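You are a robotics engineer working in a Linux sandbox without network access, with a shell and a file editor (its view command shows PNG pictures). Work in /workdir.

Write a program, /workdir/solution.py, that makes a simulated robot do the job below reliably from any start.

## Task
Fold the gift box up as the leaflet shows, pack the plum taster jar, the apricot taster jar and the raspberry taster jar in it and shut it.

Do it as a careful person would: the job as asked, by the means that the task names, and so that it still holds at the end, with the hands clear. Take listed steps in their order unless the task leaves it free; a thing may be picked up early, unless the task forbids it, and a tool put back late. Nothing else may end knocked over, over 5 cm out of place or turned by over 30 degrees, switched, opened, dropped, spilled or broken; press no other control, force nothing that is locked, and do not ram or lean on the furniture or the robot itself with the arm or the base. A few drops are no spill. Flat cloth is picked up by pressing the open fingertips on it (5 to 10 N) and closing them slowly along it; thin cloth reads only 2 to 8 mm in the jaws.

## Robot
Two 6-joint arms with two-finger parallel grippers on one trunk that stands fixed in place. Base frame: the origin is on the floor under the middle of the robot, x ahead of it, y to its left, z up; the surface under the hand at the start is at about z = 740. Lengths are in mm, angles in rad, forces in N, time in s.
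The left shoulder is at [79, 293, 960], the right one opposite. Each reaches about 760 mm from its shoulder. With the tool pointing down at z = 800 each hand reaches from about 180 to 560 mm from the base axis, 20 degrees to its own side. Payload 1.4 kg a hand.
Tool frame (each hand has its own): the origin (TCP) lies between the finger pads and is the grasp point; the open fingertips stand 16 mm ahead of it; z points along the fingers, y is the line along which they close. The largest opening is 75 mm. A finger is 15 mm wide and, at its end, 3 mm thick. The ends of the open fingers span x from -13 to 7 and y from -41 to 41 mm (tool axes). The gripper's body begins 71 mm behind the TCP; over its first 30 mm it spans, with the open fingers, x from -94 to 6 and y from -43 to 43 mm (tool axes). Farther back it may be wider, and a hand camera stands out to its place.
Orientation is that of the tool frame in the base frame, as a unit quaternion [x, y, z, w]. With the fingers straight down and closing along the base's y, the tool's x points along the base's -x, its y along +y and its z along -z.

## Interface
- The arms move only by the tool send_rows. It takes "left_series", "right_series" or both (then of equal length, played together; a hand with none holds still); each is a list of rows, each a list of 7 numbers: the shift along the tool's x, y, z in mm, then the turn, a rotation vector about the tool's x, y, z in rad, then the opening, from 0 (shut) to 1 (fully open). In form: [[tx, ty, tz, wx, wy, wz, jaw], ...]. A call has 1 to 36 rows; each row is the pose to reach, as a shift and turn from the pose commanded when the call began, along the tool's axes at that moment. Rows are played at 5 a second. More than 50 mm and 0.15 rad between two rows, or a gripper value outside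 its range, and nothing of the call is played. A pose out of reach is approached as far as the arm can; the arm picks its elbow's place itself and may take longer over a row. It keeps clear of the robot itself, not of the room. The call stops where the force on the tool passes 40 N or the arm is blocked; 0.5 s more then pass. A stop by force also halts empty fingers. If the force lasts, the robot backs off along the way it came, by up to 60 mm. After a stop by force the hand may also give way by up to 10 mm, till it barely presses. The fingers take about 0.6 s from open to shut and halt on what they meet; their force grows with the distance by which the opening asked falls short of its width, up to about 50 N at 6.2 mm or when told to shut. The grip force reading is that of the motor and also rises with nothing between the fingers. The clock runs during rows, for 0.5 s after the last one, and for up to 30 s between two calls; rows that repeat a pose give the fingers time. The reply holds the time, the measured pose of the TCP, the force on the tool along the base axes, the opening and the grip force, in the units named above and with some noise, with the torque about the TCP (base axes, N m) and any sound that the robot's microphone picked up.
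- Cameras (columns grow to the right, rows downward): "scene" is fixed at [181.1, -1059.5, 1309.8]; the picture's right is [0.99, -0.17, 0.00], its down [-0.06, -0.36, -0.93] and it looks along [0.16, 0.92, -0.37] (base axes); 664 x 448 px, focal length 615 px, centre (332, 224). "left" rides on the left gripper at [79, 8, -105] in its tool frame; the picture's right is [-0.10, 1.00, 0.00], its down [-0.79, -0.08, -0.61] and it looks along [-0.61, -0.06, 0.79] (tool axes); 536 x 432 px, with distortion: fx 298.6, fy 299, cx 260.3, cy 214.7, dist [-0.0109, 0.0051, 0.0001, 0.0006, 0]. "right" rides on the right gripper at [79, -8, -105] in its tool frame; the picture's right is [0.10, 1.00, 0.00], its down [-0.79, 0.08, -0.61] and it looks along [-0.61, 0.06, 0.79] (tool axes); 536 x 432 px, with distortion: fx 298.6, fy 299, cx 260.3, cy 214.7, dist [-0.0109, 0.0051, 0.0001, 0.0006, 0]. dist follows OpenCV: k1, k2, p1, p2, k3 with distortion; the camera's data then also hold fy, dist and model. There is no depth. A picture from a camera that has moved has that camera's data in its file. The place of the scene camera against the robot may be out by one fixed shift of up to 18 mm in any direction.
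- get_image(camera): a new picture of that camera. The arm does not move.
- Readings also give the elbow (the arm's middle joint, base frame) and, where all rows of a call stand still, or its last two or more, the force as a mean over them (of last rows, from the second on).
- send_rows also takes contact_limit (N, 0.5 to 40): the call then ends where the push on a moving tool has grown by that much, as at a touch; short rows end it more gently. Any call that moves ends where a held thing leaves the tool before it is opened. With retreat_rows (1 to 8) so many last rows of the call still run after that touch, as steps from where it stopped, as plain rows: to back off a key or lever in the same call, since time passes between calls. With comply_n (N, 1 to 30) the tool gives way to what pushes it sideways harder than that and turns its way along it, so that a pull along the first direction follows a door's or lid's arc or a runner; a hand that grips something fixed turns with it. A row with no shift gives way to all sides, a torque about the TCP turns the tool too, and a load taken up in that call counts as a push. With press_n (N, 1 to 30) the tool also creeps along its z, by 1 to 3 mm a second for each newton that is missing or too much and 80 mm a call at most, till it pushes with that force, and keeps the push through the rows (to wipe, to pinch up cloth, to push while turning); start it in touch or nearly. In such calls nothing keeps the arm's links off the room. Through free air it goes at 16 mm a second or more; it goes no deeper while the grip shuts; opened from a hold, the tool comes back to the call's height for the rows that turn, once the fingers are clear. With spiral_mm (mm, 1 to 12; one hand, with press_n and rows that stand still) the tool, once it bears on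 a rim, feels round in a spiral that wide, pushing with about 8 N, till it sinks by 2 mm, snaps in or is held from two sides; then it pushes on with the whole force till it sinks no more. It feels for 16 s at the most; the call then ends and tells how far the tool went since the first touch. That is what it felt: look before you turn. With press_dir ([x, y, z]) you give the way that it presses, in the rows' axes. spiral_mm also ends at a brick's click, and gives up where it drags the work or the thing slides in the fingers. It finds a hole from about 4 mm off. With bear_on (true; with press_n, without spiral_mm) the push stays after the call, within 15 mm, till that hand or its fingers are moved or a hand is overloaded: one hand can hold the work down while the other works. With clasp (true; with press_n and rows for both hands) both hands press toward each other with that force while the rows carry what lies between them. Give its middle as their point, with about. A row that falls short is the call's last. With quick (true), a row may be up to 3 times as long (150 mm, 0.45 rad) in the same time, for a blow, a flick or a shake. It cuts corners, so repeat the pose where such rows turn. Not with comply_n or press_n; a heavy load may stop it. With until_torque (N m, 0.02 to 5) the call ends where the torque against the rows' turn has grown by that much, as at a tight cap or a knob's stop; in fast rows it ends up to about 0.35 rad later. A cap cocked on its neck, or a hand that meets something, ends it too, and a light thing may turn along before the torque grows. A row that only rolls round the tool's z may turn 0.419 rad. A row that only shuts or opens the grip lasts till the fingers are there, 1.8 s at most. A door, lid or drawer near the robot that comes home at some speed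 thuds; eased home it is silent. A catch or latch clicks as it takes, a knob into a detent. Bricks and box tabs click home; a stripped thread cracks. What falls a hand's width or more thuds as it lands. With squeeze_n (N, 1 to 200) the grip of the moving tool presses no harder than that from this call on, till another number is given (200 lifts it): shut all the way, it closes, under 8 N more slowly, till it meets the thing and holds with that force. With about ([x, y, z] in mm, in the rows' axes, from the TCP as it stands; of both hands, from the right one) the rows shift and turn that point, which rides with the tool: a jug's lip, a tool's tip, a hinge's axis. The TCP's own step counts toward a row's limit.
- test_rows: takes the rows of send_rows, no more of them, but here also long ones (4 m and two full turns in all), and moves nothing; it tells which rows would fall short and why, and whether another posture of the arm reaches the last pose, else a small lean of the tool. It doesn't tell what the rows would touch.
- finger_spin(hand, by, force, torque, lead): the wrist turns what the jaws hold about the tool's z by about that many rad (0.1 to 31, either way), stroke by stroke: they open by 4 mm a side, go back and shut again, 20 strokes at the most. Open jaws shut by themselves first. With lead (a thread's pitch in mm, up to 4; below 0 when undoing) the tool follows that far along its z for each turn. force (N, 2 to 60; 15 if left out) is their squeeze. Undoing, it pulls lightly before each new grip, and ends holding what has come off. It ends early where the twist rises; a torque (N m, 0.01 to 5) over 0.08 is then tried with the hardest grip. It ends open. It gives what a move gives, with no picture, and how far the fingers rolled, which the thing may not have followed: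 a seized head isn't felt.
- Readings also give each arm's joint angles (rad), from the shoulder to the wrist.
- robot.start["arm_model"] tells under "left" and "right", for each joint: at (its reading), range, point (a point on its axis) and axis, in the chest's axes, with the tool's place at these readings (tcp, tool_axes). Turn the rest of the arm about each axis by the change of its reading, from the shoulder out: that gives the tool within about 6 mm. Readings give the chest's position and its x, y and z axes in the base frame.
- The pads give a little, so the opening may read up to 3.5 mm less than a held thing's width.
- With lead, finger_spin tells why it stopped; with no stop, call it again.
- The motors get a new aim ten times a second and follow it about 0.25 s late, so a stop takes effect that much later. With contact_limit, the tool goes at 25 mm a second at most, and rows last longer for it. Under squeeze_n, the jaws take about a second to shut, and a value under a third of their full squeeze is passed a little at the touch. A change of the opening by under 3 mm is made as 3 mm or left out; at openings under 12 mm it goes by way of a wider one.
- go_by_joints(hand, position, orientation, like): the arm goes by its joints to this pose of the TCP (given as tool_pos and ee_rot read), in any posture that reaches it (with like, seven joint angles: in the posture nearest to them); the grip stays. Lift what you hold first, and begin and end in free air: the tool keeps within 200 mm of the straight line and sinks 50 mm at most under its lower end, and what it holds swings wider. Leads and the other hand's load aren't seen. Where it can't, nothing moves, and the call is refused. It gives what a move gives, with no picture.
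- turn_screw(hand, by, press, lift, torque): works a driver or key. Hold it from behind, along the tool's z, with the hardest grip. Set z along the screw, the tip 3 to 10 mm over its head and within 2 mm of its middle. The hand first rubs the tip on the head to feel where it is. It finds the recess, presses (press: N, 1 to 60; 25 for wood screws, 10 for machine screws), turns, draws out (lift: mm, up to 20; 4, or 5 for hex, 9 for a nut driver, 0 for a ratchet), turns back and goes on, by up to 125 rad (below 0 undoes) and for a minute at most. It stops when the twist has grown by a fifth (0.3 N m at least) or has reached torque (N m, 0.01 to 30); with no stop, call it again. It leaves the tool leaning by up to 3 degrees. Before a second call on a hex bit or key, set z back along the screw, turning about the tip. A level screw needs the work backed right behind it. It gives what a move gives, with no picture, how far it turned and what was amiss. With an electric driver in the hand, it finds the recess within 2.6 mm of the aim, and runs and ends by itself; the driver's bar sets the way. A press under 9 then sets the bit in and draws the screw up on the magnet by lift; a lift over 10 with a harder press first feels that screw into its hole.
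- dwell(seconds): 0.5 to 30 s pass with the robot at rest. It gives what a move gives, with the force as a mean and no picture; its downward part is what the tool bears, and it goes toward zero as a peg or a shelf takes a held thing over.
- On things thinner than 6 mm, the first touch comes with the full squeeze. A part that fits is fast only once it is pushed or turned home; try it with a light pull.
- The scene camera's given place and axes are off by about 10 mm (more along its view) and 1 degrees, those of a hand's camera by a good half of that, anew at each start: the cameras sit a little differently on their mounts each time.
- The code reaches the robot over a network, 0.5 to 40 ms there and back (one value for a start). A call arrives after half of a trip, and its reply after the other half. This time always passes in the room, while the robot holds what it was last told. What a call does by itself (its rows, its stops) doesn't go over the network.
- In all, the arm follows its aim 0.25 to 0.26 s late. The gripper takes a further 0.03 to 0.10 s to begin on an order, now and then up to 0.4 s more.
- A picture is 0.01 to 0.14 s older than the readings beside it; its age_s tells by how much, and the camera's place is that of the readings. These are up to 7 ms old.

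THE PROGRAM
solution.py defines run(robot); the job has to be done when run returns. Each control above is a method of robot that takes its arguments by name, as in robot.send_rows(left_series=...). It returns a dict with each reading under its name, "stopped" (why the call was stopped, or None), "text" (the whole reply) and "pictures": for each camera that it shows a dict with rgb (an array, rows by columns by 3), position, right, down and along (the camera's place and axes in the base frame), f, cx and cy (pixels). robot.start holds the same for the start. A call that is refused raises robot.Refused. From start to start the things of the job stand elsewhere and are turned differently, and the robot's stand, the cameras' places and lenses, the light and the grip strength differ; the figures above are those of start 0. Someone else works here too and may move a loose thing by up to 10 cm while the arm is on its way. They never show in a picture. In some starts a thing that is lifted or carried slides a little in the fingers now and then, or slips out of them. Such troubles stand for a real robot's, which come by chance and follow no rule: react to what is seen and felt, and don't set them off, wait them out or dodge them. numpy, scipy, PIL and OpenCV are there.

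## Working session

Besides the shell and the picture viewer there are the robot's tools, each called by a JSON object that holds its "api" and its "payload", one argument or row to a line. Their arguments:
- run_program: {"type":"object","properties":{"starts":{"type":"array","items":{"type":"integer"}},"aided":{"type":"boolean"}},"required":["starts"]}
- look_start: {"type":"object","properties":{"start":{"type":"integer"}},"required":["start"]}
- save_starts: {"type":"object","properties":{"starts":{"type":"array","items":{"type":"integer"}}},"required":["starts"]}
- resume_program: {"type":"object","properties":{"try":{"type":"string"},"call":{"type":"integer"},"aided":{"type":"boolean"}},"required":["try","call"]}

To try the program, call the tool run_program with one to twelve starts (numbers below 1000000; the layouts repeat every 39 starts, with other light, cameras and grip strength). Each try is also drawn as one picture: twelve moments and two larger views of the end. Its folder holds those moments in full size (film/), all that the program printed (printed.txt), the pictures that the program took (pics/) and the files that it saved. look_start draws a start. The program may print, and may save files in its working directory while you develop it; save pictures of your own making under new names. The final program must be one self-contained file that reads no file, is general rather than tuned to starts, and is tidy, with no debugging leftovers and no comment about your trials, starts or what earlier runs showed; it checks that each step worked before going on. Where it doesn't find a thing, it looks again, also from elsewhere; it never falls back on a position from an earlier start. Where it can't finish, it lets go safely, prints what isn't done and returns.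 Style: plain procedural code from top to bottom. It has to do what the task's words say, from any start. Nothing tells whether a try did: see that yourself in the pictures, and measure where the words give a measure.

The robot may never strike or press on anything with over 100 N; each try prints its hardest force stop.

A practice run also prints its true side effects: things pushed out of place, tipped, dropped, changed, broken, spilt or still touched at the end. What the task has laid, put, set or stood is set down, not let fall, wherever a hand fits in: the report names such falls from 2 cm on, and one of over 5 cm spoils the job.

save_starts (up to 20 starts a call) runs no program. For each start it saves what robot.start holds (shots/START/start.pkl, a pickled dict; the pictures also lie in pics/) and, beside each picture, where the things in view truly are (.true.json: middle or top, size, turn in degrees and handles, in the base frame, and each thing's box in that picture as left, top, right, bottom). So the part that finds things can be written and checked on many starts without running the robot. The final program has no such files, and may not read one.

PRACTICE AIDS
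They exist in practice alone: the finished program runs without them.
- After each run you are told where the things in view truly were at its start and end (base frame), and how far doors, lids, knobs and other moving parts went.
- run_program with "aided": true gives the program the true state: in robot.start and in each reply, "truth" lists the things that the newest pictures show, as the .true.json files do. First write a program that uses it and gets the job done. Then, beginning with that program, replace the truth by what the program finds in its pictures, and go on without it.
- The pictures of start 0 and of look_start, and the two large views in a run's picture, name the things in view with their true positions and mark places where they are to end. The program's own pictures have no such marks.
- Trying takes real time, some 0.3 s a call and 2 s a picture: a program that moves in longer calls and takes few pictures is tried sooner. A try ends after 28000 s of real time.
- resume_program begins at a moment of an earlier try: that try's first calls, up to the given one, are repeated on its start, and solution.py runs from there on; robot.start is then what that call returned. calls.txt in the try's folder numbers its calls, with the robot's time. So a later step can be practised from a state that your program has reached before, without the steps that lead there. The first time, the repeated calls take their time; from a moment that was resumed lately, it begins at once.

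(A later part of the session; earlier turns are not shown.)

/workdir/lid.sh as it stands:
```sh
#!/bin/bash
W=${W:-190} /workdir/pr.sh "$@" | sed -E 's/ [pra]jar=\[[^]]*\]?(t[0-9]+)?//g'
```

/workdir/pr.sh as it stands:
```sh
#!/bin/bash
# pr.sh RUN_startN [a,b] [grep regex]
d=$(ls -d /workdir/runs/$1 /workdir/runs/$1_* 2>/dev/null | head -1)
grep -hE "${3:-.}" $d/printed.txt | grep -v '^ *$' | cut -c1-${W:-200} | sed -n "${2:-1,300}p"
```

{"api": "run_program", "payload": {
  "starts": [0,1,2,3,5,7,19,22],
  "aided": true
}}

```text
start 0: the program ran to its end; ended at 561 s after 323 calls; force stops 0; side effects: none; picture: runs/068_start0/film.png
truly, at the start (base frame, mm): gift box middle [316.0, -24.0, 741.0], turned -96.0 degrees; plum taster jar middle [383.0, 301.0, 758.0], turned 151.0 degrees; gift box inside top [320.0, -24.0, 743.0], turned -96.0 degrees; apricot taster jar middle [292.0, 261.0, 758.0], turned 42.0 degrees; raspberry taster jar middle [445.0, -259.0, 758.0], turned -2.0 degrees; gift box left inner wall middle [336.0, 163.0, 741.0], turned to 0.0 degrees (shut 90.0, open 0.0); gift box left wall top middle [333.0, 132.0, 741.0], turned to 0.0 degrees (shut 90.0, open 0.0); gift box right outer wall middle [303.0, -149.0, 741.0], turned to -0.0 degrees (shut 90.0, open 0.0); gift box left outer wall middle [330.0, 102.0, 741.0], turned to -0.0 degrees (shut 90.0, open 0.0); gift box back wall middle [397.0, -32.0, 741.0], turned to -0.0 degrees (shut 90.0, open 0.0); gift box right back ear middle [383.0, -150.0, 741.0], turned to 0.0 degrees (shut 90.0, open 0.0); gift box right wall top middle [299.0, -179.0, 741.0], turned to 0.0 degrees (shut 90.0, open 0.0); gift box left back ear middle [409.0, 86.0, 741.0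], turned to 0.0 degrees (shut 90.0, open 0.0); gift box front wall middle [235.0, -15.0, 741.0], turned to 0.0 degrees (shut 90.0, open 0.0); gift box right front ear middle [224.0, -133.0, 741.0], turned to -0.0 degrees (shut 90.0, open 0.0); gift box right inner wall middle [296.0, -210.0, 741.0], turned to 0.0 degrees (shut 90.0, open 0.0)
truly, at the end (base frame, mm): gift box middle [401.0, 374.0, 791.0], turned 143.0 degrees; raspberry taster jar middle [485.0, -420.0, 758.0], turned -15.0 degrees; gift box right front ear middle [323.0, 468.0, 866.0], turned to 0.1 degrees (shut 90.0, open 0.0); gift box front wall middle [418.0, 397.0, 867.0], turned to 10.5 degrees (shut 90.0, open 0.0); gift box right outer wall middle [300.0, 451.0, 792.0], turned to -0.3 degrees (shut 90.0, open 0.0); gift box right wall top middle [276.0, 469.0, 792.0], turned to -0.3 degrees (shut 90.0, open 0.0); gift box right lid wing middle [236.0, 335.0, 742.0], turned to 0.7 degrees (shut 90.0, open 0.0); gift box lid middle [322.0, 271.0, 742.0], turned to -0.8 degrees (shut 90.0, open 0.0); gift box right back ear middle [277.0, 408.0, 742.0], turned to -1.0 degrees (shut 90.0, open 0.0); gift box right inner wall middle [252.0, 488.0, 791.0], turned to -0.5 degrees (shut 90.0, open 0.0); gift box back wall middle [370.0, 335.0, 742.0], turned to 66.3 degrees (shut 90.0, open 0.0); gift box tuck flap middle [276.0, 211.0, 747.0], turned to 14.2 degrees (shut 90.0, open 0.0); gift box left front ear middle [512.0, 325.0, 866.0], turned to -1.2 degrees (shut 90.0, open 0.0); gift box left lid wing middle [407.0, 206.0, 742.0], turned to 0.3 degrees (shut 90.0, open 0.0); gift box left outer wall middle [501.0, 298.0, 791.0], turned to 0.2 degrees (shut 90.0, open 0.0); gift box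 left back ear middle [466.0, 264.0, 742.0], turned to -0.6 degrees (shut 90.0, open 0.0)
truly, parts that move: gift box left inner wall turns from 90 (shut) to 0 (open) degrees: 0 at the start, 0 to 0.7 on the way, 0 at the end; gift box left wall top turns from 90 (shut) to 0 (open) degrees: 0 at the start, -0.2 to 1 on the way, -0.2 at the end; gift box right outer wall turns from 90 (shut) to 0 (open) degrees: -0 at the start, -11.6 to 3.4 on the way, -0.3 at the end; gift box left outer wall turns from 90 (shut) to 0 (open) degrees: -0 at the start, -0.1 to 0.9 on the way, 0.2 at the end; gift box back wall turns from 90 (shut) to 0 (open) degrees: -0 at the start, -0.1 to 139.8 on the way, 66.3 at the end; gift box right back ear turns from 90 (shut) to 0 (open) degrees: 0 at the start, -13.4 to 0.3 on the way, -1 at the end; gift box right wall top turns from 90 (shut) to 0 (open) degrees: 0 at the start, -6.1 to 0 on the way, -0.3 at the end; gift box left back ear turns from 90 (shut) to 0 (open) degrees: 0 at the start, -13.4 to 0.5 on the way, -0.6 at the end

start 1: the program ran to its end; ended at 321 s after 208 calls; force stops 0; side effects: none; picture: runs/068_start1/film.png
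truly, at the start (base frame, mm): gift box middle [333.0, -15.0, 741.0], turned 19.0 degrees; plum taster jar middle [287.0, 446.0, 758.0], turned 143.0 degrees; gift box inside top [332.0, -11.0, 743.0], turned 19.0 degrees; apricot taster jar middle [366.0, 535.0, 758.0], turned 147.0 degrees; raspberry taster jar middle [297.0, -209.0, 758.0], turned 153.0 degrees; gift box back wall middle [306.0, 62.0, 741.0], turned to -0.0 degrees (shut 90.0, open 0.0); gift box left back ear middle [195.0, 21.0, 741.0], turned to 0.0 degrees (shut 90.0, open 0.0); gift box left outer wall middle [214.0, -57.0, 741.0], turned to -0.0 degrees (shut 90.0, open 0.0); gift box left wall top middle [185.0, -67.0, 741.0], turned to -0.0 degrees (shut 90.0, open 0.0); gift box front wall middle [360.0, -92.0, 741.0], turned to -0.0 degrees (shut 90.0, open 0.0); gift box lid middle [280.0, 137.0, 741.0], turned to -0.0 degrees (shut 90.0, open 0.0); gift box left lid wing middle [178.0, 103.0, 741.0], turned to 0.0 degrees (shut 90.0, open 0.0); gift box left front ear middle [248.0, -130.0, 741.0], turned to -0.0 degrees (shut 90.0, open 0.0); gift box tuck flap middle [254.0, 209.0, 741.0], turned to -0.0 degrees (shut 90.0, open 0.0); gift box left inner wall middle [157.0, -77.0, 741.0], turned to -0.0 degrees (shut 90.0, open 0.0); gift box right lid wing middle [380.0, 173.0, 741.0], turned to 0.0 degrees (shut 90.0, open 0.0)
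truly, at the end (base frame, mm): gift box middle [401.0, -364.0, 787.0], turned -31.0 degrees; plum taster jar middle [386.0, 424.0, 758.0], turned 130.0 degrees; gift box inside top [403.0, -361.0, 784.0], turned -31.0 degrees; apricot taster jar middle [366.0, 535.0, 758.0], turned 147.0 degrees; raspberry taster jar middle [394.0, -417.0, 758.0], turned 111.0 degrees; gift box left front ear middle [279.0, -336.0, 856.0], turned to 0.1 degrees (shut 90.0, open 0.0); gift box left outer wall middle [293.0, -299.0, 787.0], turned to 0.0 degrees (shut 90.0, open 0.0); gift box left wall top middle [267.0, -283.0, 787.0], turned to -1.0 degrees (shut 90.0, open 0.0); gift box front wall middle [380.0, -398.0, 857.0], turned to 14.1 degrees (shut 90.0, open 0.0); gift box left inner wall middle [241.0, -267.0, 786.0], turned to 0.7 degrees (shut 90.0, open 0.0); gift box left back ear middle [329.0, -254.0, 743.0], turned to 1.2 degrees (shut 90.0, open 0.0); gift box back wall middle [431.0, -314.0, 742.0], turned to 56.0 degrees (shut 90.0, open 0.0); gift box left lid wing middle [381.0, -190.0, 742.0], turned to 0.8 degrees (shut 90.0, open 0.0); gift box right front ear middle [482.0, -459.0, 856.0], turned to 0.1 degrees (shut 90.0, open 0.0); gift box lid middle [473.0, -246.0, 742.0], turned to -0.8 degrees (shut 90.0, open 0.0); gift box right outer wall middle [509.0, -429.0, 787.0], turned to 0.3 degrees (shut 90.0, open 0.0)
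truly, parts that move: gift box back wall turns from 90 (shut) to 0 (open) degrees: -0 at the start, -0.1 to 138.4 on the way, 56 at the end; gift box left back ear turns from 90 (shut) to 0 (open) degrees: 0 at the start, -6.6 to 1.2 on the way, 1.2 at the end; gift box left outer wall turns from 90 (shut) to 0 (open) degrees: -0 at the start, -0.1 to 0.2 on the way, 0 at the end; gift box left wall top turns from 90 (shut) to 0 (open) degrees: -0 at the start, -1 to -0 on the way, -1 at the end; gift box front wall turns from 90 (shut) to 0 (open) degrees: -0 at the start, -0 to 18.1 on the way, 14.1 at the end; gift box lid turns from 90 (shut) to 0 (open) degrees: -0 at the start, -0.9 to 10.4 on the way, -0.8 at the end; gift box left lid wing turns from 90 (shut) to 0 (open) degrees: 0 at the start, 0 to 0.8 on the way, 0.8 at the end; gift box left front ear turns from 90 (shut) to 0 (open) degrees: -0 at the start, -0 to 0.1 on the way, 0.1 at the end

start 2: the program ran to its end; ended at 329 s after 220 calls; force stops 0; side effects: none; picture: runs/068_start2/film.png
truly, at the start (base frame, mm): gift box middle [417.0, -24.0, 741.0], turned -61.0 degrees; plum taster jar middle [490.0, 249.0, 758.0], turned -83.0 degrees; gift box inside top [420.0, -22.0, 743.0], turned -61.0 degrees; apricot taster jar middle [570.0, 197.0, 758.0], turned -153.0 degrees; raspberry taster jar middle [475.0, -300.0, 758.0], turned -170.0 degrees; gift box left inner wall middle [325.0, 139.0, 741.0], turned to 0.0 degrees (shut 90.0, open 0.0); gift box left wall top middle [340.0, 112.0, 741.0], turned to 0.0 degrees (shut 90.0, open 0.0); gift box left outer wall middle [355.0, 85.0, 741.0], turned to -0.0 degrees (shut 90.0, open 0.0); gift box left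 back ear middle [428.0, 118.0, 741.0], turned to 0.0 degrees (shut 90.0, open 0.0); gift box left front ear middle [289.0, 39.0, 741.0], turned to -0.0 degrees (shut 90.0, open 0.0); gift box left lid wing middle [506.0, 149.0, 741.0], turned to 0.0 degrees (shut 90.0, open 0.0); gift box front wall middle [346.0, -64.0, 741.0], turned to 0.0 degrees (shut 90.0, open 0.0); gift box right front ear middle [405.0, -167.0, 741.0], turned to -0.0 degrees (shut 90.0, open 0.0); gift box back wall middle [488.0, 16.0, 741.0], turned to -0.0 degrees (shut 90.0, open 0.0); gift box lid middle [558.0, 55.0, 741.0], turned to -0.0 degrees (shut 90.0, open 0.0); gift box right outer wall middle [479.0, -134.0, 741.0], turned to -0.0 degrees (shut 90.0, open 0.0)
truly, at the end (base frame, mm): gift box middle [300.0, -290.0, 791.0], turned -69.0 degrees; gift box inside top [303.0, -289.0, 788.0], turned -69.0 degrees; raspberry taster jar middle [474.0, -420.0, 758.0], turned 175.0 degrees; gift box front wall middle [274.0, -300.0, 867.0], turned to 11.1 degrees (shut 90.0, open 0.0); gift box right front ear middle [317.0, -411.0, 866.0], turned to 0.2 degrees (shut 90.0, open 0.0); gift box left front ear middle [231.0, -189.0, 866.0], turned to 0.3 degrees (shut 90.0, open 0.0); gift box right outer wall middle [345.0, -408.0, 791.0], turned to 0.1 degrees (shut 90.0, open 0.0); gift box left outer wall middle [255.0, -172.0, 791.0], turned to 0.8 degrees (shut 90.0, open 0.0); gift box right wall top middle [356.0, -436.0, 791.0], turned to -0.0 degrees (shut 90.0, open 0.0); gift box back wall middle [346.0, -272.0, 742.0], turned to 66.0 degrees (shut 90.0, open 0.0); gift box left wall top middle [244.0, -143.0, 791.0], turned to 1.1 degrees (shut 90.0, open 0.0); gift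 box right inner wall middle [367.0, -465.0, 791.0], turned to 0.0 degrees (shut 90.0, open 0.0); gift box right back ear middle [387.0, -384.0, 742.0], turned to 0.9 degrees (shut 90.0, open 0.0); gift box left inner wall middle [235.0, -115.0, 792.0], turned to 1.2 degrees (shut 90.0, open 0.0); gift box left back ear middle [302.0, -162.0, 742.0], turned to 0.1 degrees (shut 90.0, open 0.0); gift box lid middle [421.0, -244.0, 742.0], turned to 0.1 degrees (shut 90.0, open 0.0)
truly, parts that move: gift box left inner wall turns from 90 (shut) to 0 (open) degrees: 0 at the start, 0 to 1.2 on the way, 1.2 at the end; gift box left wall top turns from 90 (shut) to 0 (open) degrees: 0 at the start, 0 to 1.1 on the way, 1.1 at the end; gift box left outer wall turns from 90 (shut) to 0 (open) degrees: -0 at the start, -0.3 to 0.8 on the way, 0.8 at the end; gift box left back ear turns from 90 (shut) to 0 (open) degrees: 0 at the start, -5.9 to 0.5 on the way, 0.1 at the end; gift box left front ear turns from 90 (shut) to 0 (open) degrees: -0 at the start, -0 to 0.3 on the way, 0.3 at the end; gift box left lid wing turns from 90 (shut) to 0 (open) degrees: 0 at the start, 0 to 0.5 on the way, 0.4 at the end; gift box front wall turns from 90 (shut) to 0 (open) degrees: 0 at the start, 0 to 34 on the way, 11.1 at the end; gift box right front ear turns from 90 (shut) to 0 (open) degrees: -0 at the start, -0 to 0.3 on the way, 0.2 at the end

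start 3: the program ran to its end; ended at 622 s after 333 calls; force stops 1, the hardest at 40 N; side effects: none; picture: runs/068_start3/film.png
truly, at the start (base frame, mm): gift box middle [295.0, 102.0, 741.0], turned -107.0 degrees; plum taster jar middle [407.0, 353.0, 758.0], turned 118.0 degrees; gift box inside top [299.0, 101.0, 743.0], turned -107.0 degrees; apricot taster jar middle [526.0, 339.0, 758.0], turned 1.0 degrees; raspberry taster jar middle [252.0, -133.0, 758.0], turned 63.0 degrees; gift box right outer wall middle [259.0, -19.0, 741.0], turned to -0.0 degrees (shut 90.0, open 0.0); gift box right wall top middle [250.0, -49.0, 741.0], turned to 0.0 degrees (shut 90.0, open 0.0); gift box right inner wall middle [242.0, -78.0, 741.0], turned to 0.0 degrees (shut 90.0, open 0.0); gift box right back ear middle [338.0, -35.0, 741.0], turned to 0.0 degrees (shut 90.0, open 0.0); gift box right front ear middle [185.0, 11.0, 741.0], turned to -0.0 degrees (shut 90.0, open 0.0); gift box back wall middle [374.0, 78.0, 741.0], turned to -0.0 degrees (shut 90.0, open 0.0); gift box right lid wing middle [420.0, -47.0, 741.0], turned to 0.0 degrees (shut 90.0, open 0.0); gift box front wall middle [218.0, 125.0, 741.0], turned to 0.0 degrees (shut 90.0, open 0.0); gift box lid middle [450.0, 55.0, 741.0], turned to -0.0 degrees (shut 90.0, open 0.0); gift box left inner wall middle [349.0, 281.0, 741.0], turned to 0.0 degrees (shut 90.0, open 0.0); gift box left wall top middle [340.0, 252.0, 741.0], turned to 0.0 degrees (shut 90.0, open 0.0)
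truly, at the end (base frame, mm): gift box middle [511.0, 471.0, 775.0], turned 135.0 degrees; gift box inside top [508.0, 469.0, 774.0], turned 135.0 degrees; raspberry taster jar middle [393.0, -419.0, 758.0], turned 6.0 degrees; gift box tuck flap middle [353.0, 311.0, 747.0], turned to 14.9 degrees (shut 90.0, open 0.0); gift box right lid wing middle [329.0, 439.0, 742.0], turned to 0.1 degrees (shut 90.0, open 0.0); gift box lid middle [405.0, 365.0, 742.0], turned to -1.4 degrees (shut 90.0, open 0.0); gift box right back ear middle [378.0, 506.0, 743.0], turned to 0.6 degrees (shut 90.0, open 0.0); gift box back wall middle [461.0, 422.0, 742.0], turned to 39.2 degrees (shut 90.0, open 0.0); gift box left lid wing middle [481.0, 289.0, 742.0], turned to 0.2 degrees (shut 90.0, open 0.0); gift box right outer wall middle [421.0, 560.0, 776.0], turned to -0.0 degrees (shut 90.0, open 0.0); gift box right inner wall middle [378.0, 604.0, 774.0], turned to -0.4 degrees (shut 90.0, open 0.0); gift box left back ear middle [547.0, 339.0, 743.0], turned to 0.9 degrees (shut 90.0, open 0.0); gift box right front ear middle [468.0, 597.0, 829.0], turned to -1.4 degrees (shut 90.0, open 0.0); gift box front wall middle [552.0, 514.0, 830.0], turned to 12.6 degrees (shut 90.0, open 0.0); gift box left outer wall middle [600.0, 383.0, 776.0], turned to 1.3 degrees (shut 90.0, open 0.0); gift box left wall top middle [622.0, 361.0, 776.0], turned to 1.3 degrees (shut 90.0, open 0.0)
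truly, parts that move: gift box right outer wall turns from 90 (shut) to 0 (open) degrees: -0 at the start, -3.1 to 2.5 on the way, -0 at the end; gift box right wall top turns from 90 (shut) to 0 (open) degrees: 0 at the start, -3.1 to 0 on the way, -3 at the end; gift box right inner wall turns from 90 (shut) to 0 (open) degrees: 0 at the start, -0.4 to 0.5 on the way, -0.4 at the end; gift box right back ear turns from 90 (shut) to 0 (open) degrees: 0 at the start, -5.3 to 0.6 on the way, 0.6 at the end; gift box right front ear turns from 90 (shut) to 0 (open) degrees: -0 at the start, -2 to 0.3 on the way, -1.4 at the end; gift box back wall turns from 90 (shut) to 0 (open) degrees: -0 at the start, -0 to 137.5 on the way, 39.2 at the end; gift box right lid wing turns from 90 (shut) to 0 (open) degrees: 0 at the start, 0 to 0.2 on the way, 0.1 at the end; gift box front wall turns from 90 (shut) to 0 (open) degrees: 0 at the start, 0 to 34.8 on the way, 12.6 at the end

start 5: the program ran to its end; ended at 110 s after 91 calls; force stops 0; side effects: none; picture: runs/068_start5/film.png
truly, at the start (base frame, mm): gift box middle [291.0, 11.0, 741.0], turned -26.0 degrees; plum taster jar middle [253.0, 357.0, 758.0], turned -90.0 degrees; gift box inside top [293.0, 14.0, 743.0], turned -26.0 degrees; apricot taster jar middle [428.0, 345.0, 758.0], turned -45.0 degrees; raspberry taster jar middle [393.0, -235.0, 758.0], turned 84.0 degrees; gift box right front ear middle [362.0, -113.0, 741.0], turned to -0.0 degrees (shut 90.0, open 0.0); gift box front wall middle [255.0, -62.0, 741.0], turned to 0.0 degrees (shut 90.0, open 0.0); gift box right outer wall middle [404.0, -45.0, 741.0], turned to -0.0 degrees (shut 90.0, open 0.0);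 gift box left lid wing middle [267.0, 204.0, 741.0], turned to 0.0 degrees (shut 90.0, open 0.0); gift box tuck flap middle [397.0, 224.0, 741.0], turned to -0.0 degrees (shut 90.0, open 0.0); gift box right wall top middle [432.0, -59.0, 741.0], turned to 0.0 degrees (shut 90.0, open 0.0); gift box right inner wall middle [459.0, -72.0, 741.0], turned to 0.0 degrees (shut 90.0, open 0.0); gift box lid middle [363.0, 156.0, 741.0], turned to -0.0 degrees (shut 90.0, open 0.0); gift box right back ear middle [433.0, 30.0, 741.0], turned to 0.0 degrees (shut 90.0, open 0.0); gift box back wall middle [328.0, 84.0, 741.0], turned to -0.0 degrees (shut 90.0, open 0.0); gift box left front ear middle [150.0, -9.0, 741.0], turned to -0.0 degrees (shut 90.0, open 0.0)
truly, at the end (base frame, mm): gift box middle [291.0, 11.0, 741.0], turned -26.0 degrees; gift box inside top [293.0, 14.0, 743.0], turned -26.0 degrees; apricot taster jar middle [427.0, 415.0, 758.0], turned -34.0 degrees; raspberry taster jar middle [392.0, -424.0, 758.0], turned 53.0 degrees; gift box left lid wing middle [267.0, 204.0, 741.0], turned to 0.0 degrees (shut 90.0, open 0.0); gift box tuck flap middle [397.0, 224.0, 741.0], turned to -0.0 degrees (shut 90.0, open 0.0); gift box lid middle [363.0, 156.0, 741.0], turned to -0.0 degrees (shut 90.0, open 0.0); gift box right front ear middle [362.0, -113.0, 741.0], turned to -0.0 degrees (shut 90.0, open 0.0); gift box back wall middle [328.0, 84.0, 741.0], turned to -0.0 degrees (shut 90.0, open 0.0); gift box left wall top middle [151.0, 80.0, 741.0], turned to -0.0 degrees (shut 90.0, open 0.0); gift box front wall middle [255.0, -62.0, 741.0], turned to 0.0 degrees (shut 90.0, open 0.0); gift box left outer wall middle [178.0, 67.0, 741.0],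 turned to -0.0 degrees (shut 90.0, open 0.0); gift box left inner wall middle [124.0, 94.0, 741.0], turned to -0.0 degrees (shut 90.0, open 0.0); gift box right lid wing middle [459.0, 109.0, 741.0], turned to 0.0 degrees (shut 90.0, open 0.0); gift box right outer wall middle [404.0, -45.0, 741.0], turned to -0.0 degrees (shut 90.0, open 0.0); gift box right wall top middle [432.0, -59.0, 741.0], turned to 0.0 degrees (shut 90.0, open 0.0)
truly, parts that move: gift box right front ear turns from 90 (shut) to 0 (open) degrees: -0 at the start, -0 to -0 on the way, -0 at the end; gift box front wall turns from 90 (shut) to 0 (open) degrees: 0 at the start, 0 to 0 on the way, 0 at the end; gift box right outer wall turns from 90 (shut) to 0 (open) degrees: -0 at the start, -0 to -0 on the way, -0 at the end; gift box left lid wing turns from 90 (shut) to 0 (open) degrees: 0 at the start, 0 to 0 on the way, 0 at the end; gift box tuck flap turns from 90 (shut) to 0 (open) degrees: -0 at the start, -0 to -0 on the way, -0 at the end; gift box right wall top turns from 90 (shut) to 0 (open) degrees: 0 at the start, 0 to 0 on the way, 0 at the end; gift box right inner wall turns from 90 (shut) to 0 (open) degrees: 0 at the start, 0 to 0 on the way, 0 at the end; gift box lid turns from 90 (shut) to 0 (open) degrees: -0 at the start, -0 to -0 on the way, -0 at the end

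start 7: the program ran to its end; ended at 474 s after 282 calls; force stops 1, the hardest at 40 N; side effects: none; picture: runs/068_start7/film.png
truly, at the start (base frame, mm): gift box middle [335.0, 66.0, 741.0], turned -89.0 degrees; plum taster jar middle [453.0, 370.0, 758.0], turned 124.0 degrees; gift box inside top [339.0, 66.0, 743.0], turned -89.0 degrees; apricot taster jar middle [570.0, 417.0, 758.0], turned -39.0 degrees; raspberry taster jar middle [465.0, -207.0, 758.0], turned -98.0 degrees; gift box right front ear middle [256.0, -53.0, 741.0], turned to -0.0 degrees (shut 90.0, open 0.0); gift box right outer wall middle [336.0, -60.0, 741.0], turned to -0.0 degrees (shut 90.0, open 0.0); gift box right wall top middle [337.0, -90.0, 741.0], turned to 0.0 degrees (shut 90.0, open 0.0); gift box front wall middle [254.0, 65.0, 741.0], turned to -0.0 degrees (shut 90.0, open 0.0); gift box right inner wall middle [337.0, -121.0, 741.0], turned to 0.0 degrees (shut 90.0, open 0.0); gift box right back ear middle [416.0, -51.0, 741.0], turned to 0.0 degrees (shut 90.0, open 0.0); gift box left inner wall middle [333.0, 254.0, 741.0], turned to 0.0 degrees (shut 90.0, open 0.0); gift box back wall middle [417.0, 67.0, 741.0], turned to -0.0 degrees (shut 90.0, open 0.0); gift box left wall top middle [333.0, 223.0, 741.0], turned to 0.0 degrees (shut 90.0, open 0.0); gift box left outer wall middle [333.0, 192.0, 741.0], turned to -0.0 degrees (shut 90.0, open 0.0); gift box left front ear middle [253.0, 184.0, 741.0], turned to -0.0 degrees (shut 90.0, open 0.0)
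truly, at the end (base frame, mm): gift box middle [342.0, -236.0, 741.0], turned 0.0 degrees; plum taster jar middle [453.0, 420.0, 758.0], turned 131.0 degrees; gift box inside top [342.0, -232.0, 743.0], turned 0.0 degrees; raspberry taster jar middle [465.0, -419.0, 758.0], turned -126.0 degrees; gift box tuck flap middle [342.0, -166.0, 923.0], turned to 19.7 degrees (shut 90.0, open 0.0); gift box left lid wing middle [235.0, -167.0, 849.0], turned to 0.3 degrees (shut 90.0, open 0.0); gift box lid middle [342.0, -167.0, 848.0], turned to 1.1 degrees (shut 90.0, open 0.0); gift box left front ear middle [223.0, -315.0, 747.0], turned to 0.1 degrees (shut 90.0, open 0.0); gift box front wall middle [341.0, -317.0, 747.0], turned to 11.1 degrees (shut 90.0, open 0.0); gift box left outer wall middle [216.0, -236.0, 742.0], turned to 0.6 degrees (shut 90.0, open 0.0); gift box left back ear middle [223.0, -175.0, 767.0], turned to -7.4 degrees (shut 90.0, open 0.0); gift box left wall top middle [185.0, -236.0, 742.0], turned to -1.1 degrees (shut 90.0, open 0.0); gift box back wall middle [342.0, -178.0, 769.0], turned to 81.5 degrees (shut 90.0, open 0.0); gift box left inner wall middle [154.0, -236.0, 741.0], turned to -1.2 degrees (shut 90.0, open 0.0); gift box right lid wing middle [449.0, -168.0, 849.0], turned to 0.5 degrees (shut 90.0, open 0.0); gift box right front ear middle [460.0, -316.0, 747.0], turned to 0.1 degrees (shut 90.0, open 0.0)
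truly, parts that move: gift box right front ear turns from 90 (shut) to 0 (open) degrees: -0 at the start, -0 to 0.1 on the way, 0.1 at the end; gift box right outer wall turns from 90 (shut) to 0 (open) degrees: -0 at the start, -0.1 to 0.2 on the way, 0.1 at the end; gift box right wall top turns from 90 (shut) to 0 (open) degrees: 0 at the start, 0 to 1 on the way, 0 at the end; gift box front wall turns from 90 (shut) to 0 (open) degrees: -0 at the start, -0 to 34.7 on the way, 11.1 at the end; gift box right inner wall turns from 90 (shut) to 0 (open) degrees: 0 at the start, -0.2 to 0 on the way, -0.2 at the end; gift box right back ear turns from 90 (shut) to 0 (open) degrees: 0 at the start, -21.6 to 0.4 on the way, -7.4 at the end; gift box left inner wall turns from 90 (shut) to 0 (open) degrees: 0 at the start, -1.2 to 0 on the way, -1.2 at the end; gift box back wall turns from 90 (shut) to 0 (open) degrees: -0 at the start, -0 to 143.6 on the way, 81.5 at the end

start 19: the program ran to its end; ended at 461 s after 288 calls; force stops 0; side effects: gift box front is still touched; picture: runs/068_start19/film.png
truly, at the start (base frame, mm): gift box middle [471.0, 159.0, 741.0], turned -104.0 degrees; plum taster jar middle [439.0, 356.0, 758.0], turned 5.0 degrees; gift box inside top [475.0, 158.0, 743.0], turned -104.0 degrees; apricot taster jar middle [630.0, 378.0, 758.0], turned -137.0 degrees; raspberry taster jar middle [529.0, -187.0, 758.0], turned 27.0 degrees; gift box right front ear middle [364.0, 64.0, 741.0], turned to -0.0 degrees (shut 90.0, open 0.0); gift box right inner wall middle [425.0, -23.0, 741.0], turned to 0.0 degrees (shut 90.0, open 0.0); gift box right wall top middle [432.0, 7.0, 741.0], turned to 0.0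 degrees (shut 90.0, open 0.0); gift box right outer wall middle [440.0, 36.0, 741.0], turned to -0.0 degrees (shut 90.0, open 0.0); gift box left front ear middle [423.0, 293.0, 741.0], turned to -0.0 degrees (shut 90.0, open 0.0); gift box front wall middle [393.0, 179.0, 741.0], turned to 0.0 degrees (shut 90.0, open 0.0); gift box right back ear middle [519.0, 24.0, 741.0], turned to 0.0 degrees (shut 90.0, open 0.0); gift box left outer wall middle [503.0, 281.0, 741.0], turned to -0.0 degrees (shut 90.0, open 0.0); gift box left wall top middle [510.0, 310.0, 741.0], turned to 0.0 degrees (shut 90.0, open 0.0); gift box left inner wall middle [518.0, 340.0, 741.0], turned to 0.0 degrees (shut 90.0, open 0.0); gift box back wall middle [550.0, 138.0, 741.0], turned to -0.0 degrees (shut 90.0, open 0.0)
truly, at the end (base frame, mm): gift box middle [243.0, 283.0, 744.0], turned -92.0 degrees; plum taster jar middle [434.0, 415.0, 758.0], turned 13.0 degrees; gift box inside top [247.0, 283.0, 743.0], turned -92.0 degrees; apricot taster jar middle [533.0, 412.0, 758.0], turned -131.0 degrees; raspberry taster jar middle [524.0, -424.0, 758.0], turned -1.0 degrees; gift box front wall middle [183.0, 284.0, 798.0], turned to 10.8 degrees (shut 90.0, open 0.0); gift box left front ear middle [189.0, 403.0, 800.0], turned to 0.1 degrees (shut 90.0, open 0.0); gift box left outer wall middle [249.0, 409.0, 748.0], turned to 0.6 degrees (shut 90.0, open 0.0); gift box lid middle [377.0, 277.0, 767.0], turned to -0.6 degrees (shut 90.0, open 0.0); gift box left lid wing middle [382.0, 384.0, 771.0], turned to 1.1 degrees (shut 90.0, open 0.0); gift box right front ear middle [179.0, 166.0, 795.0], turned to 1.4 degrees (shut 90.0, open 0.0); gift box back wall middle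 [309.0, 281.0, 726.0], turned to 70.3 degrees (shut 90.0, open 0.0); gift box tuck flap middle [438.0, 274.0, 812.0], turned to 14.1 degrees (shut 90.0, open 0.0); gift box left wall top middle [250.0, 440.0, 749.0], turned to 1.1 degrees (shut 90.0, open 0.0); gift box left back ear middle [313.0, 400.0, 728.0], turned to 0.2 degrees (shut 90.0, open 0.0); gift box left inner wall middle [252.0, 470.0, 751.0], turned to 1.0 degrees (shut 90.0, open 0.0)
truly, parts that move: gift box right front ear turns from 90 (shut) to 0 (open) degrees: -0 at the start, -0 to 2.3 on the way, 1.4 at the end; gift box right inner wall turns from 90 (shut) to 0 (open) degrees: 0 at the start, 0 to 1.3 on the way, 1.1 at the end; gift box right wall top turns from 90 (shut) to 0 (open) degrees: 0 at the start, 0 to 1.3 on the way, 1 at the end; gift box right outer wall turns from 90 (shut) to 0 (open) degrees: -0 at the start, -0.2 to 2.3 on the way, 0.5 at the end; gift box left front ear turns from 90 (shut) to 0 (open) degrees: -0 at the start, -0.1 to 0.1 on the way, 0.1 at the end; gift box front wall turns from 90 (shut) to 0 (open) degrees: 0 at the start, 0 to 35 on the way, 10.8 at the end; gift box right back ear turns from 90 (shut) to 0 (open) degrees: 0 at the start, -5.4 to 0.2 on the way, -0.9 at the end; gift box left outer wall turns from 90 (shut) to 0 (open) degrees: -0 at the start, -0 to 2 on the way, 0.6 at the end

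start 22: the program ran to its end; ended at 401 s after 241 calls; force stops 0; side effects: none; picture: runs/068_start22/film.png
truly, at the start (base frame, mm): gift box middle [264.0, 17.0, 741.0], turned -121.0 degrees; plum taster jar middle [379.0, 276.0, 758.0], turned -174.0 degrees; gift box inside top [268.0, 15.0, 743.0], turned -121.0 degrees; apricot taster jar middle [502.0, 172.0, 758.0], turned 149.0 degrees; raspberry taster jar middle [386.0, -404.0, 758.0], turned 178.0 degrees; gift box right back ear middle [271.0, -126.0, 741.0], turned to 0.0 degrees (shut 90.0, open 0.0); gift box left outer wall middle [330.0, 124.0, 741.0], turned to -0.0 degrees (shut 90.0, open 0.0); gift box right lid wing middle [347.0, -159.0, 741.0], turned to 0.0 degrees (shut 90.0, open 0.0); gift box left wall top middle [346.0, 151.0, 741.0], turned to 0.0 degrees (shut 90.0, open 0.0); gift box left front ear middle [258.0, 160.0, 741.0], turned to -0.0 degrees (shut 90.0, open 0.0); gift box left inner wall middle [362.0, 177.0, 741.0], turned to 0.0 degrees (shut 90.0, open 0.0); gift box back wall middle [334.0, -26.0, 741.0], turned to -0.0 degrees (shut 90.0, open 0.0); gift box left back ear middle [394.0, 76.0, 741.0], turned to 0.0 degrees (shut 90.0, open 0.0); gift box lid middle [402.0, -67.0, 741.0], turned to -0.0 degrees (shut 90.0, open 0.0); gift box right outer wall middle [199.0, -91.0, 741.0], turned to -0.0 degrees (shut 90.0, open 0.0); gift box right wall top middle [183.0, -117.0, 741.0], turned to 0.0 degrees (shut 90.0, open 0.0)
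truly, at the end (base frame, mm): gift box middle [341.0, -370.0, 793.0], turned 18.0 degrees; plum taster jar middle [385.0, 424.0, 758.0], turned -151.0 degrees; gift box inside top [340.0, -368.0, 789.0], turned 18.0 degrees; apricot taster jar middle [494.0, 426.0, 758.0], turned -180.0 degrees; raspberry taster jar middle [386.0, -405.0, 758.0], turned 179.0 degrees; gift box front wall middle [347.0, -389.0, 871.0], turned to 16.7 degrees (shut 90.0, open 0.0); gift box left front ear middle [235.0, -427.0, 869.0], turned to 0.4 degrees (shut 90.0, open 0.0); gift box left outer wall middle [221.0, -410.0, 793.0], turned to 0.1 degrees (shut 90.0, open 0.0); gift box left wall top middle [192.0, -420.0, 793.0], turned to -0.4 degrees (shut 90.0, open 0.0); gift box right front ear middle [460.0, -352.0, 869.0], turned to -0.2 degrees (shut 90.0, open 0.0); gift box back wall middle [326.0, -327.0, 742.0], turned to 69.7 degrees (shut 90.0, open 0.0); gift box left inner wall middle [164.0, -430.0, 793.0], turned to 0.0 degrees (shut 90.0, open 0.0); gift box left back ear middle [214.0, -366.0, 742.0], turned to 0.4 degrees (shut 90.0, open 0.0); gift box lid middle [301.0, -251.0, 742.0], turned to 0.4 degrees (shut 90.0, open 0.0); gift box left lid wing middle [199.0, -284.0, 742.0], turned to 0.3 degrees (shut 90.0, open 0.0); gift box tuck flap middle [277.0, -179.0, 748.0], turned to 14.7 degrees (shut 90.0, open 0.0)
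truly, parts that move: gift box right back ear turns from 90 (shut) to 0 (open) degrees: 0 at the start, -6.6 to 0.4 on the way, 0.4 at the end; gift box left outer wall turns from 90 (shut) to 0 (open) degrees: -0 at the start, -0 to 0.8 on the way, 0.1 at the end; gift box right lid wing turns from 90 (shut) to 0 (open) degrees: 0 at the start, 0 to 0.3 on the way, 0.3 at the end; gift box left wall top turns from 90 (shut) to 0 (open) degrees: 0 at the start, -0.4 to 1.2 on the way, -0.4 at the end; gift box left front ear turns from 90 (shut) to 0 (open) degrees: -0 at the start, -0 to 0.5 on the way, 0.4 at the end; gift box left inner wall turns from 90 (shut) to 0 (open) degrees: 0 at the start, 0 to 1.2 on the way, 0 at the end; gift box back wall turns from 90 (shut) to 0 (open) degrees: -0 at the start, -0.1 to 138.4 on the way, 69.7 at the end; gift box left back ear turns from 90 (shut) to 0 (open) degrees: 0 at the start, -6.6 to 0.4 on the way, 0.4 at the end
```

```bash
cd /workdir; python3 sm.py 068
```

```text
== 068_start0 |find_ever#0 |clear_the#10 Pl Pl Pr! Pl Pr |place_bla#78 d d |raise_lon#97 pl pr llr fbwr fbwr fbwr HALT ffwl HALT fbwr HALT fbwr HALT fbwr HALT fbwr HALT fbwr HALT |turn_box#266 cbr HALT cbr HALT cbr HALT
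     #33 STOP row 11 (left hand): the held thing left the tool; the commanded pose
     #178 STOP row 30 (right hand): the arm was blocked (hand on something outside);
     #180 SHORT rightrow 13 (row 13: joint 4 at its end (1 is at the shoulder); short by 13.0 mm and
     #189 SHORT rightrow 19 (row 19: the arm would meet the other arm; short by 6.0 mm and 0.0 rad)
     #191 SHORT left row 1 (row 1: the arm would meet the other arm; short by 19.0 mm and 0.087 rad)
     #192 SHORT rightrow 1 (row 1: the arm would meet the other arm; short by 25.0 mm and 0.07 rad)
     #200 STOP row 29 (right hand): the arm was blocked (hand on something outside);
     #202 SHORT rightrow 12 (row 12: joint 4 at its end (1 is at the shoulder); short by 13.0 mm and
     #309 SHORT rightrow 1 (row 1: the arm would meet the other arm; short by 33.0 mm and 0.122 rad)
     Not done: turning the box, folding the ears in, rolling the side walls over, packing the jars, folding the lid's wings, shutting the lid
     end t=491 real=758 box=[401 374 143] pjar=[508 438 758] ajar=[393 421 758] rjar=[485 -420 758] front=10 tuck=15 back=66 lid=-1 tilt=66 ro=0
== 068_start1 |find_ever#0 |clear_the#10 Pr Pl |place_bla#41 d d |raise_lon#62 pr pl lll fbwl pr |turn_box#151 cbl HALT cbl HALT cbl HALT
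     #152 SHORT left row 19 (row 19: the arm would meet the other arm; short by 15.0 mm and 0.052 rad
     #154 SHORT rightrow 1 (row 1: the arm would meet the other arm; short by 31.0 mm and 0.122 rad)
     #171 SHORT left row 19 (row 19: the arm would meet the other arm; short by 11.0 mm and 0.035 rad
     #173 SHORT rightrow 1 (row 1: the arm would meet the other arm; short by 35.0 mm and 0.14 rad)
     #190 SHORT left row 18 (row 18: the arm would meet the other arm; short by 19.0 mm and 0.07 rad)
     #192 SHORT rightrow 1 (row 1: the arm would meet the other arm; short by 32.0 mm and 0.14 rad)
     #194 SHORT left row 1 (row 1: the arm would meet the other arm; short by 14.0 mm and 0.017 rad)
     Not done: turning the box, folding the ears in, rolling the side walls over, packing the jars, folding the lid's wings, shutting the lid
     end t=246 real=458 box=[401 -364 -31] pjar=[386 424 758] ajar=[366 535 758] rjar=[394 -417 758] front=14 tuck=17 back=56 lid=-1 tilt=56
== 068_start2 |find_ever#0 |clear_the#10 Pr Pl Pl |place_bla#54 d d |raise_lon#73 pr pl lll fbwl ffwr HALT |turn_box#163 cbl HALT cbl HALT cbl HALT
     #146 SHORT left row 11 (row 11: the arm would meet the robot's body; short by 8.0 mm and 0.0 rad
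     #148 SHORT left row 1 (row 1: the arm would meet the robot's body; short by 21.0 mm and 0.0 rad)
     #164 SHORT left row 11 (row 11: the arm would meet the robot's body; short by 32.0 mm and 0.017
     #167 SHORT left row 1 (row 1: the arm would meet the robot's body; short by 13.0 mm and 0.0 rad)
     #183 SHORT left row 11 (row 11: the arm would meet the robot's body; short by 29.0 mm and 0.017
     #186 SHORT left row 1 (row 1: the arm would meet the robot's body; short by 15.0 mm and 0.0 rad)
     #202 SHORT left row 11 (row 11: the arm would meet the robot's body; short by 29.0 mm and 0.017
     #205 SHORT left row 1 (row 1: the arm would meet the robot's body; short by 17.0 mm and 0.0 rad)
     Not done: turning the box, folding the ears in, rolling the side walls over, packing the jars, folding the lid's wings, shutting the lid
     end t=266 real=455 box=[300 -290 -69] pjar=[494 425 758] ajar=[400 487 758] rjar=[474 -420 758] front=11 tuck=16 back=65 lid=-1 tilt=66
== 068_start3 |find_ever#0 |clear_the#10 Pr Pl Pl |place_bla#54 d d |raise_lon#73 pl pr llr fbwr pl fbwr HALT ffwl HALT fbwr HALT fbwr HALT fbwr HALT fbwr HALT fbwr HALT fbwr HALT fbwr HALT fbwr HALT |turn_box#300 cbr HALT cbr HALT cbr HALT
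     #164 STOP row 30 (right hand): the arm was blocked (forearm on something outsid
     #168 SHORT rightrow 10 (row 10: joint 4 at its end (1 is at the shoulder); short by 10.0 mm and
     #175 SHORT rightrow 18 (row 18: the arm would meet the other arm; short by 12.0 mm and 0.017 rad
     #177 SHORT left row 1 (row 1: the arm would meet the other arm; short by 34.0 mm and 0.14 rad)
     #178 SHORT rightrow 1 (row 1: the arm would meet the other arm; short by 26.0 mm and 0.105 rad)
     #186 STOP row 32 (right hand): the arm was blocked (forearm on something outsid
     #190 SHORT rightrow 11 (row 11: joint 4 at its end (1 is at the shoulder); short by 8.0 mm and 0
     #198 STOP row 31 (right hand): the arm was blocked (hand on something outside);
     #327 SHORT rightrow 1 (row 1: the arm would meet the robot's body; short by 19.0 mm and 0.052 ra
     Not done: turning the box, folding the ears in, rolling the side walls over, packing the jars, folding the lid's wings, shutting the lid
     end t=563 real=917 box=[511 471 135] pjar=[403 418 758] ajar=[520 419 758] rjar=[393 -419 758] front=14 tuck=15 back=39 lid=-2 tilt=38 ro=-0 lo=1
== 068_start5 |find_ever#0 |clear_the#10 Pr Pl
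     Not done: finding the three jars and setting them aside, placing the blank, raising the front and back walls, turning the box, folding the ears in, ro
     end t=8 real=156 box=[291 11 -26] pjar=[253 357 758] ajar=[427 415 758] rjar=[392 -424 758]
== 068_start7 |find_ever#0 |clear_the#10 Pl Pr Pl |place_bla#54 d d |raise_lon#73 pr pl pl lll fbwl HALT fbwl HALT ffwr HALT ffwr HALT ffwr HALT ffwr HALT ffwr HALT ffwr HALT ffwr HALT ffwr HALT ffwr HALT ffwr HALT ffwr HALT ffwr HALT
     #140 STOP row 5 (left hand): the force on the tool passed its limit at 40 N (th
     #153 STOP row 10 (left hand): the arm was blocked (hand on something outside);
     #163 SHORT left row 17 (row 17: the arm would meet the other arm; short by 17.0 mm and 0.017 rad
     #165 SHORT rightrow 1 (row 1: the arm would meet the other arm; short by 18.0 mm and 0.087 rad)
     #166 SHORT left row 1 (row 1: the arm would meet the other arm; short by 30.0 mm and 0.035 rad)
     #173 SHORT left row 17 (row 17: the arm would meet the other arm; short by 7.0 mm and 0.017 rad)
     #175 SHORT rightrow 1 (row 1: the arm would meet the other arm; short by 20.0 mm and 0.087 rad)
     #176 SHORT left row 1 (row 1: the arm would meet the other arm; short by 40.0 mm and 0.087 rad)
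     #276 SHORT left row 1 (row 1: the arm would meet the other arm; short by 31.0 mm and 0.07 rad)
     Not done: raising the front and back walls, turning the box, folding the ears in, rolling the side walls over, packing the jars, folding the lid's win
     end t=105 real=644 box=[342 -236 0] pjar=[453 420 758] ajar=[491 524 758] rjar=[465 -419 758] front=11 tuck=20 back=82 lid=1
== 068_start19 |find_ever#0 |clear_the#10 Pl Pr Pl |place_bla#54 d d d |raise_lon#82 pl pr llr fbwr pl pr pr pr pr pr pr pr pr pr pr pr pr pr
     Not done: raising the front and back walls, turning the box, folding the ears in, rolling the side walls over, packing the jars, folding the lid's win
     end t=122 real=682 box=[243 283 -92] pjar=[434 415 758] ajar=[533 412 758] rjar=[524 -424 758] front=10 tuck=15 back=69 lid=-1 tilt=38 lo=2 ro=0
== 068_start22 |find_ever#0 |clear_the#10 Pl Pl |place_bla#41 d d d |raise_lon#71 pr pr pl lll fbwl fbwl HALT ffwr HALT |turn_box#184 cbl HALT cbl HALT cbl HALT
     #149 SHORT left row 5 (row 5: the arm would meet the robot's body; short by 9.0 mm and 0.017 rad
     #152 SHORT left row 1 (row 1: the arm would meet the robot's body; short by 21.0 mm and 0.0 rad)
     #167 SHORT left row 17 (row 17: the arm would meet the other arm; short by 18.0 mm and 0.017 rad
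     #169 SHORT rightrow 1 (row 1: the arm would meet the other arm; short by 33.0 mm and 0.14 rad)
     #170 SHORT left row 1 (row 1: the arm would meet the other arm; short by 31.0 mm and 0.052 rad)
     #185 SHORT left row 23 (row 23: the arm would meet the robot's body; short by 19.0 mm and 0.087
     #189 SHORT left row 1 (row 1: the arm would meet the robot's body; short by 21.0 mm and 0.087 ra
     #204 SHORT left row 29 (row 29: the arm would meet the robot's body; short by 11.0 mm and 0.14 r
     #227 SHORT left row 1 (row 1: the arm would meet the robot's body; short by 24.0 mm and 0.087 ra
     Not done: turning the box, folding the ears in, rolling the side walls over, packing the jars, folding the lid's wings, shutting the lid
     end t=322 real=573 box=[341 -370 18] pjar=[385 424 758] ajar=[494 426 758] rjar=[386 -405 758] front=17 tuck=15 back=70 lid=1 tilt=70
```

```bash
cd /workdir
for s in 2 0 7; do echo "== $s"; W=200 ./lid.sh 068_start$s | sed -n '/raise_long_walls/,$p' | head -26 | grep -v '^#[0-9]* >' | cut -c1-150; done
```

```text
== 2
#73 === raise_long_walls t=108 real=152
#95 seen 532 de[2.1 -4.4 -0.5] |
#99 shut r tip[19 -51 0] err[-3 -5 0] op60 box=[384 -47 -3]
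#100 rolled r tip[18 -49 -1] err[-4 -3 -1] op51 front=34
#105 seen 531 de[1.5 -4.5 -0.4] | box=[384 -45 -3] front=11
#109 shut l tip[-13 211 2] err[-3 5 2] op57 box=[384 -41 -3]
#110 rolled l tip[-14 210 -1] err[-4 5 -1] op47 tuck=38
#115 seen 506 de[1.8 -5 -0.5] | tuck=14
#117 hold r tip[19 -32 0] err[-1 3 0] op0 box=[385 -41 -3]
#118 under l tip[-8 259 3] err[2 4 1] op40
#119 108 l tip[-10 -4 178] err[0 -3 0] op40 back=99 lid=10 tuck=20
#125 seen 481 de[1.9 -4.8 -0.3] | box=[384 -41 -3] back=43 lid=1 tuck=16
#127 hold r tip[18 -33 -2] err[-2 2 -2] op0 box=[385 -41 -3]
#128 140 l tip[-9 18 38] err[1 1 3] op0 back=138 lbe=-6 rbe=-6
#129 alone l tip[-18 26 18] err[-8 9 -17] op0 box=[280 -298 -69] tilt=39 back=65 lid=-1 lbe=-1 rbe=1
#130 pressed l tip[-34 37 -2] err[-24 26 -27] op0 box=[300 -290 -69] tilt=66
#136 seen 0 de[-250.1 244.2 65.7] back+17 lbe-10 GROSS |
#140 seen 52 de[-238.5 244.1 68.6] back+17 lbe-10 rbe-11 GROSS |
#144 seen 0 de[-238.5 244.1 68.6] back+17 lbe-10 GROSS |
#146 ! l tip[72 68 242] err[0 0 0] op0 SHORT left row 11 (row 11: the arm would meet the robot's body; short by 8.0 mm and 0.0 rad
#146 HALT SHORT left row 11 (row 11: the arm would meet the robot's body; short by 8.0 mm and 0.0 rad
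== 0
#97 === raise_long_walls t=139 real=182
#119 seen 709 de[0.3 1.7 0.1] |
#123 shut l tip[-19 -52 1] err[3 -6 1] op60 box=[386 51 -178]
#124 rolled l tip[-17 -49 -2] err[5 -3 -2] op52 front=35
#129 seen 702 de[0.4 1.7 0.6] | box=[386 48 -179] front=11
#133 shut r tip[14 212 1] err[4 6 1] op55 box=[386 45 -178]
#134 rolled r tip[14 210 -1] err[4 4 -1] op47 tuck=37
#139 seen 702 de[0.6 1.2 -0.2] | tuck=13
#141 hold l tip[-22 -34 1] err[-2 1 1] op0
#142 under r tip[11 257 1] err[1 2 0] op41 box=[386 44 -178]
#143 108 r tip[10 -2 178] err[0 -1 0] op41 back=98 lid=10 tuck=19
#149 seen 543 de[0.4 0.8 -0.3] | box=[386 45 -178] back=43 lid=1 tuck=15
#151 hold l tip[-19 -35 -2] err[1 0 -2] op0 box=[386 44 -178]
#152 140 r tip[13 20 34] err[3 4 -1] op0 back=138 lbe=-5 rbe=-5
#153 alone r tip[18 26 17] err[8 9 -18] op0 box=[378 161 -178] back=66 lbe=-1 rbe=-1
#154 pressed r tip[33 37 -2] err[23 26 -28] op0 box=[379 162 -178] back=71
#160 seen 563 de[-0.5 0.8 0.6] lid-3 tuck+4 |
#162 hold l tip[-23 -36 0] err[-3 -1 0] op0 box=[380 162 -178]
#163 140 r tip[13 16 38] err[3 -1 4] op0 back=137 lbe=-5 rbe=-5
#164 alone r tip[23 32 5] err[13 15 -30] op0 box=[348 323 179] tilt=13 back=68 lbe=-1 rbe=-1
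#165 pressed r tip[28 37 -3] err[18 26 -28] op0 box=[348 324 179] tilt=14
== 7
#73 === raise_long_walls t=105 real=152
#95 seen 632 de[1.3 -2.6 0.1] |
#99 shut r tip[17 -52 0] err[-5 -6 0] op62 box=[383 -47 -4]
#100 rolled r tip[17 -50 -3] err[-5 -4 -3] op53 box=[383 -48 -4] front=35
#105 seen 625 de[1.2 -2.6 0 ] | front=11
#109 shut l tip[-16 212 3] err[-6 6 3] op56 box=[383 -43 -4]
#110 rolled l tip[-17 210 -1] err[-7 4 -1] op44 tuck=9
#115 seen 627 de[1.6 -3.4 -0.2] |
#119 shut l tip[-13 213 4] err[-3 7 4] op55 box=[384 -38 -4]
#120 rolled l tip[-13 213 0] err[-3 8 0] op45 tuck=46
#125 seen 605 de[1.2 -3.3 -0.3] | tuck=18
#127 hold r tip[20 -36 1] err[0 -1 1] op0
#128 under l tip[-7 261 4] err[3 6 2] op40
#129 108 l tip[-10 -2 181] err[0 0 3] op40 back=97 lid=11 tuck=25
#135 seen 504 de[1.8 -2.2 -0.3] | box=[383 -39 -4] back=42 lid=1 tuck=20
#137 hold r tip[18 -33 -2] err[-2 2 -2] op0 box=[384 -38 -4]
#138 140 l tip[-11 23 34] err[-1 7 -1] op0 back=138 lbe=-5 rbe=-5
#139 alone l tip[-16 25 19] err[-6 8 -16] op0 box=[352 -221 -4] back=65 lbe=-1 rbe=-1
#140 ! l tip[-25 31 4] err[0 0 0] op0 STOP row 5 (left hand): the force on the tool passed its limit at 40 N (th
#140 HALT STOP row 5 (left hand): the force on the tool passed its limit at 40 N (th
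#148 seen 259 de[-0.3 -0.2 -0.3] tuck+4 lbe-4 |
```

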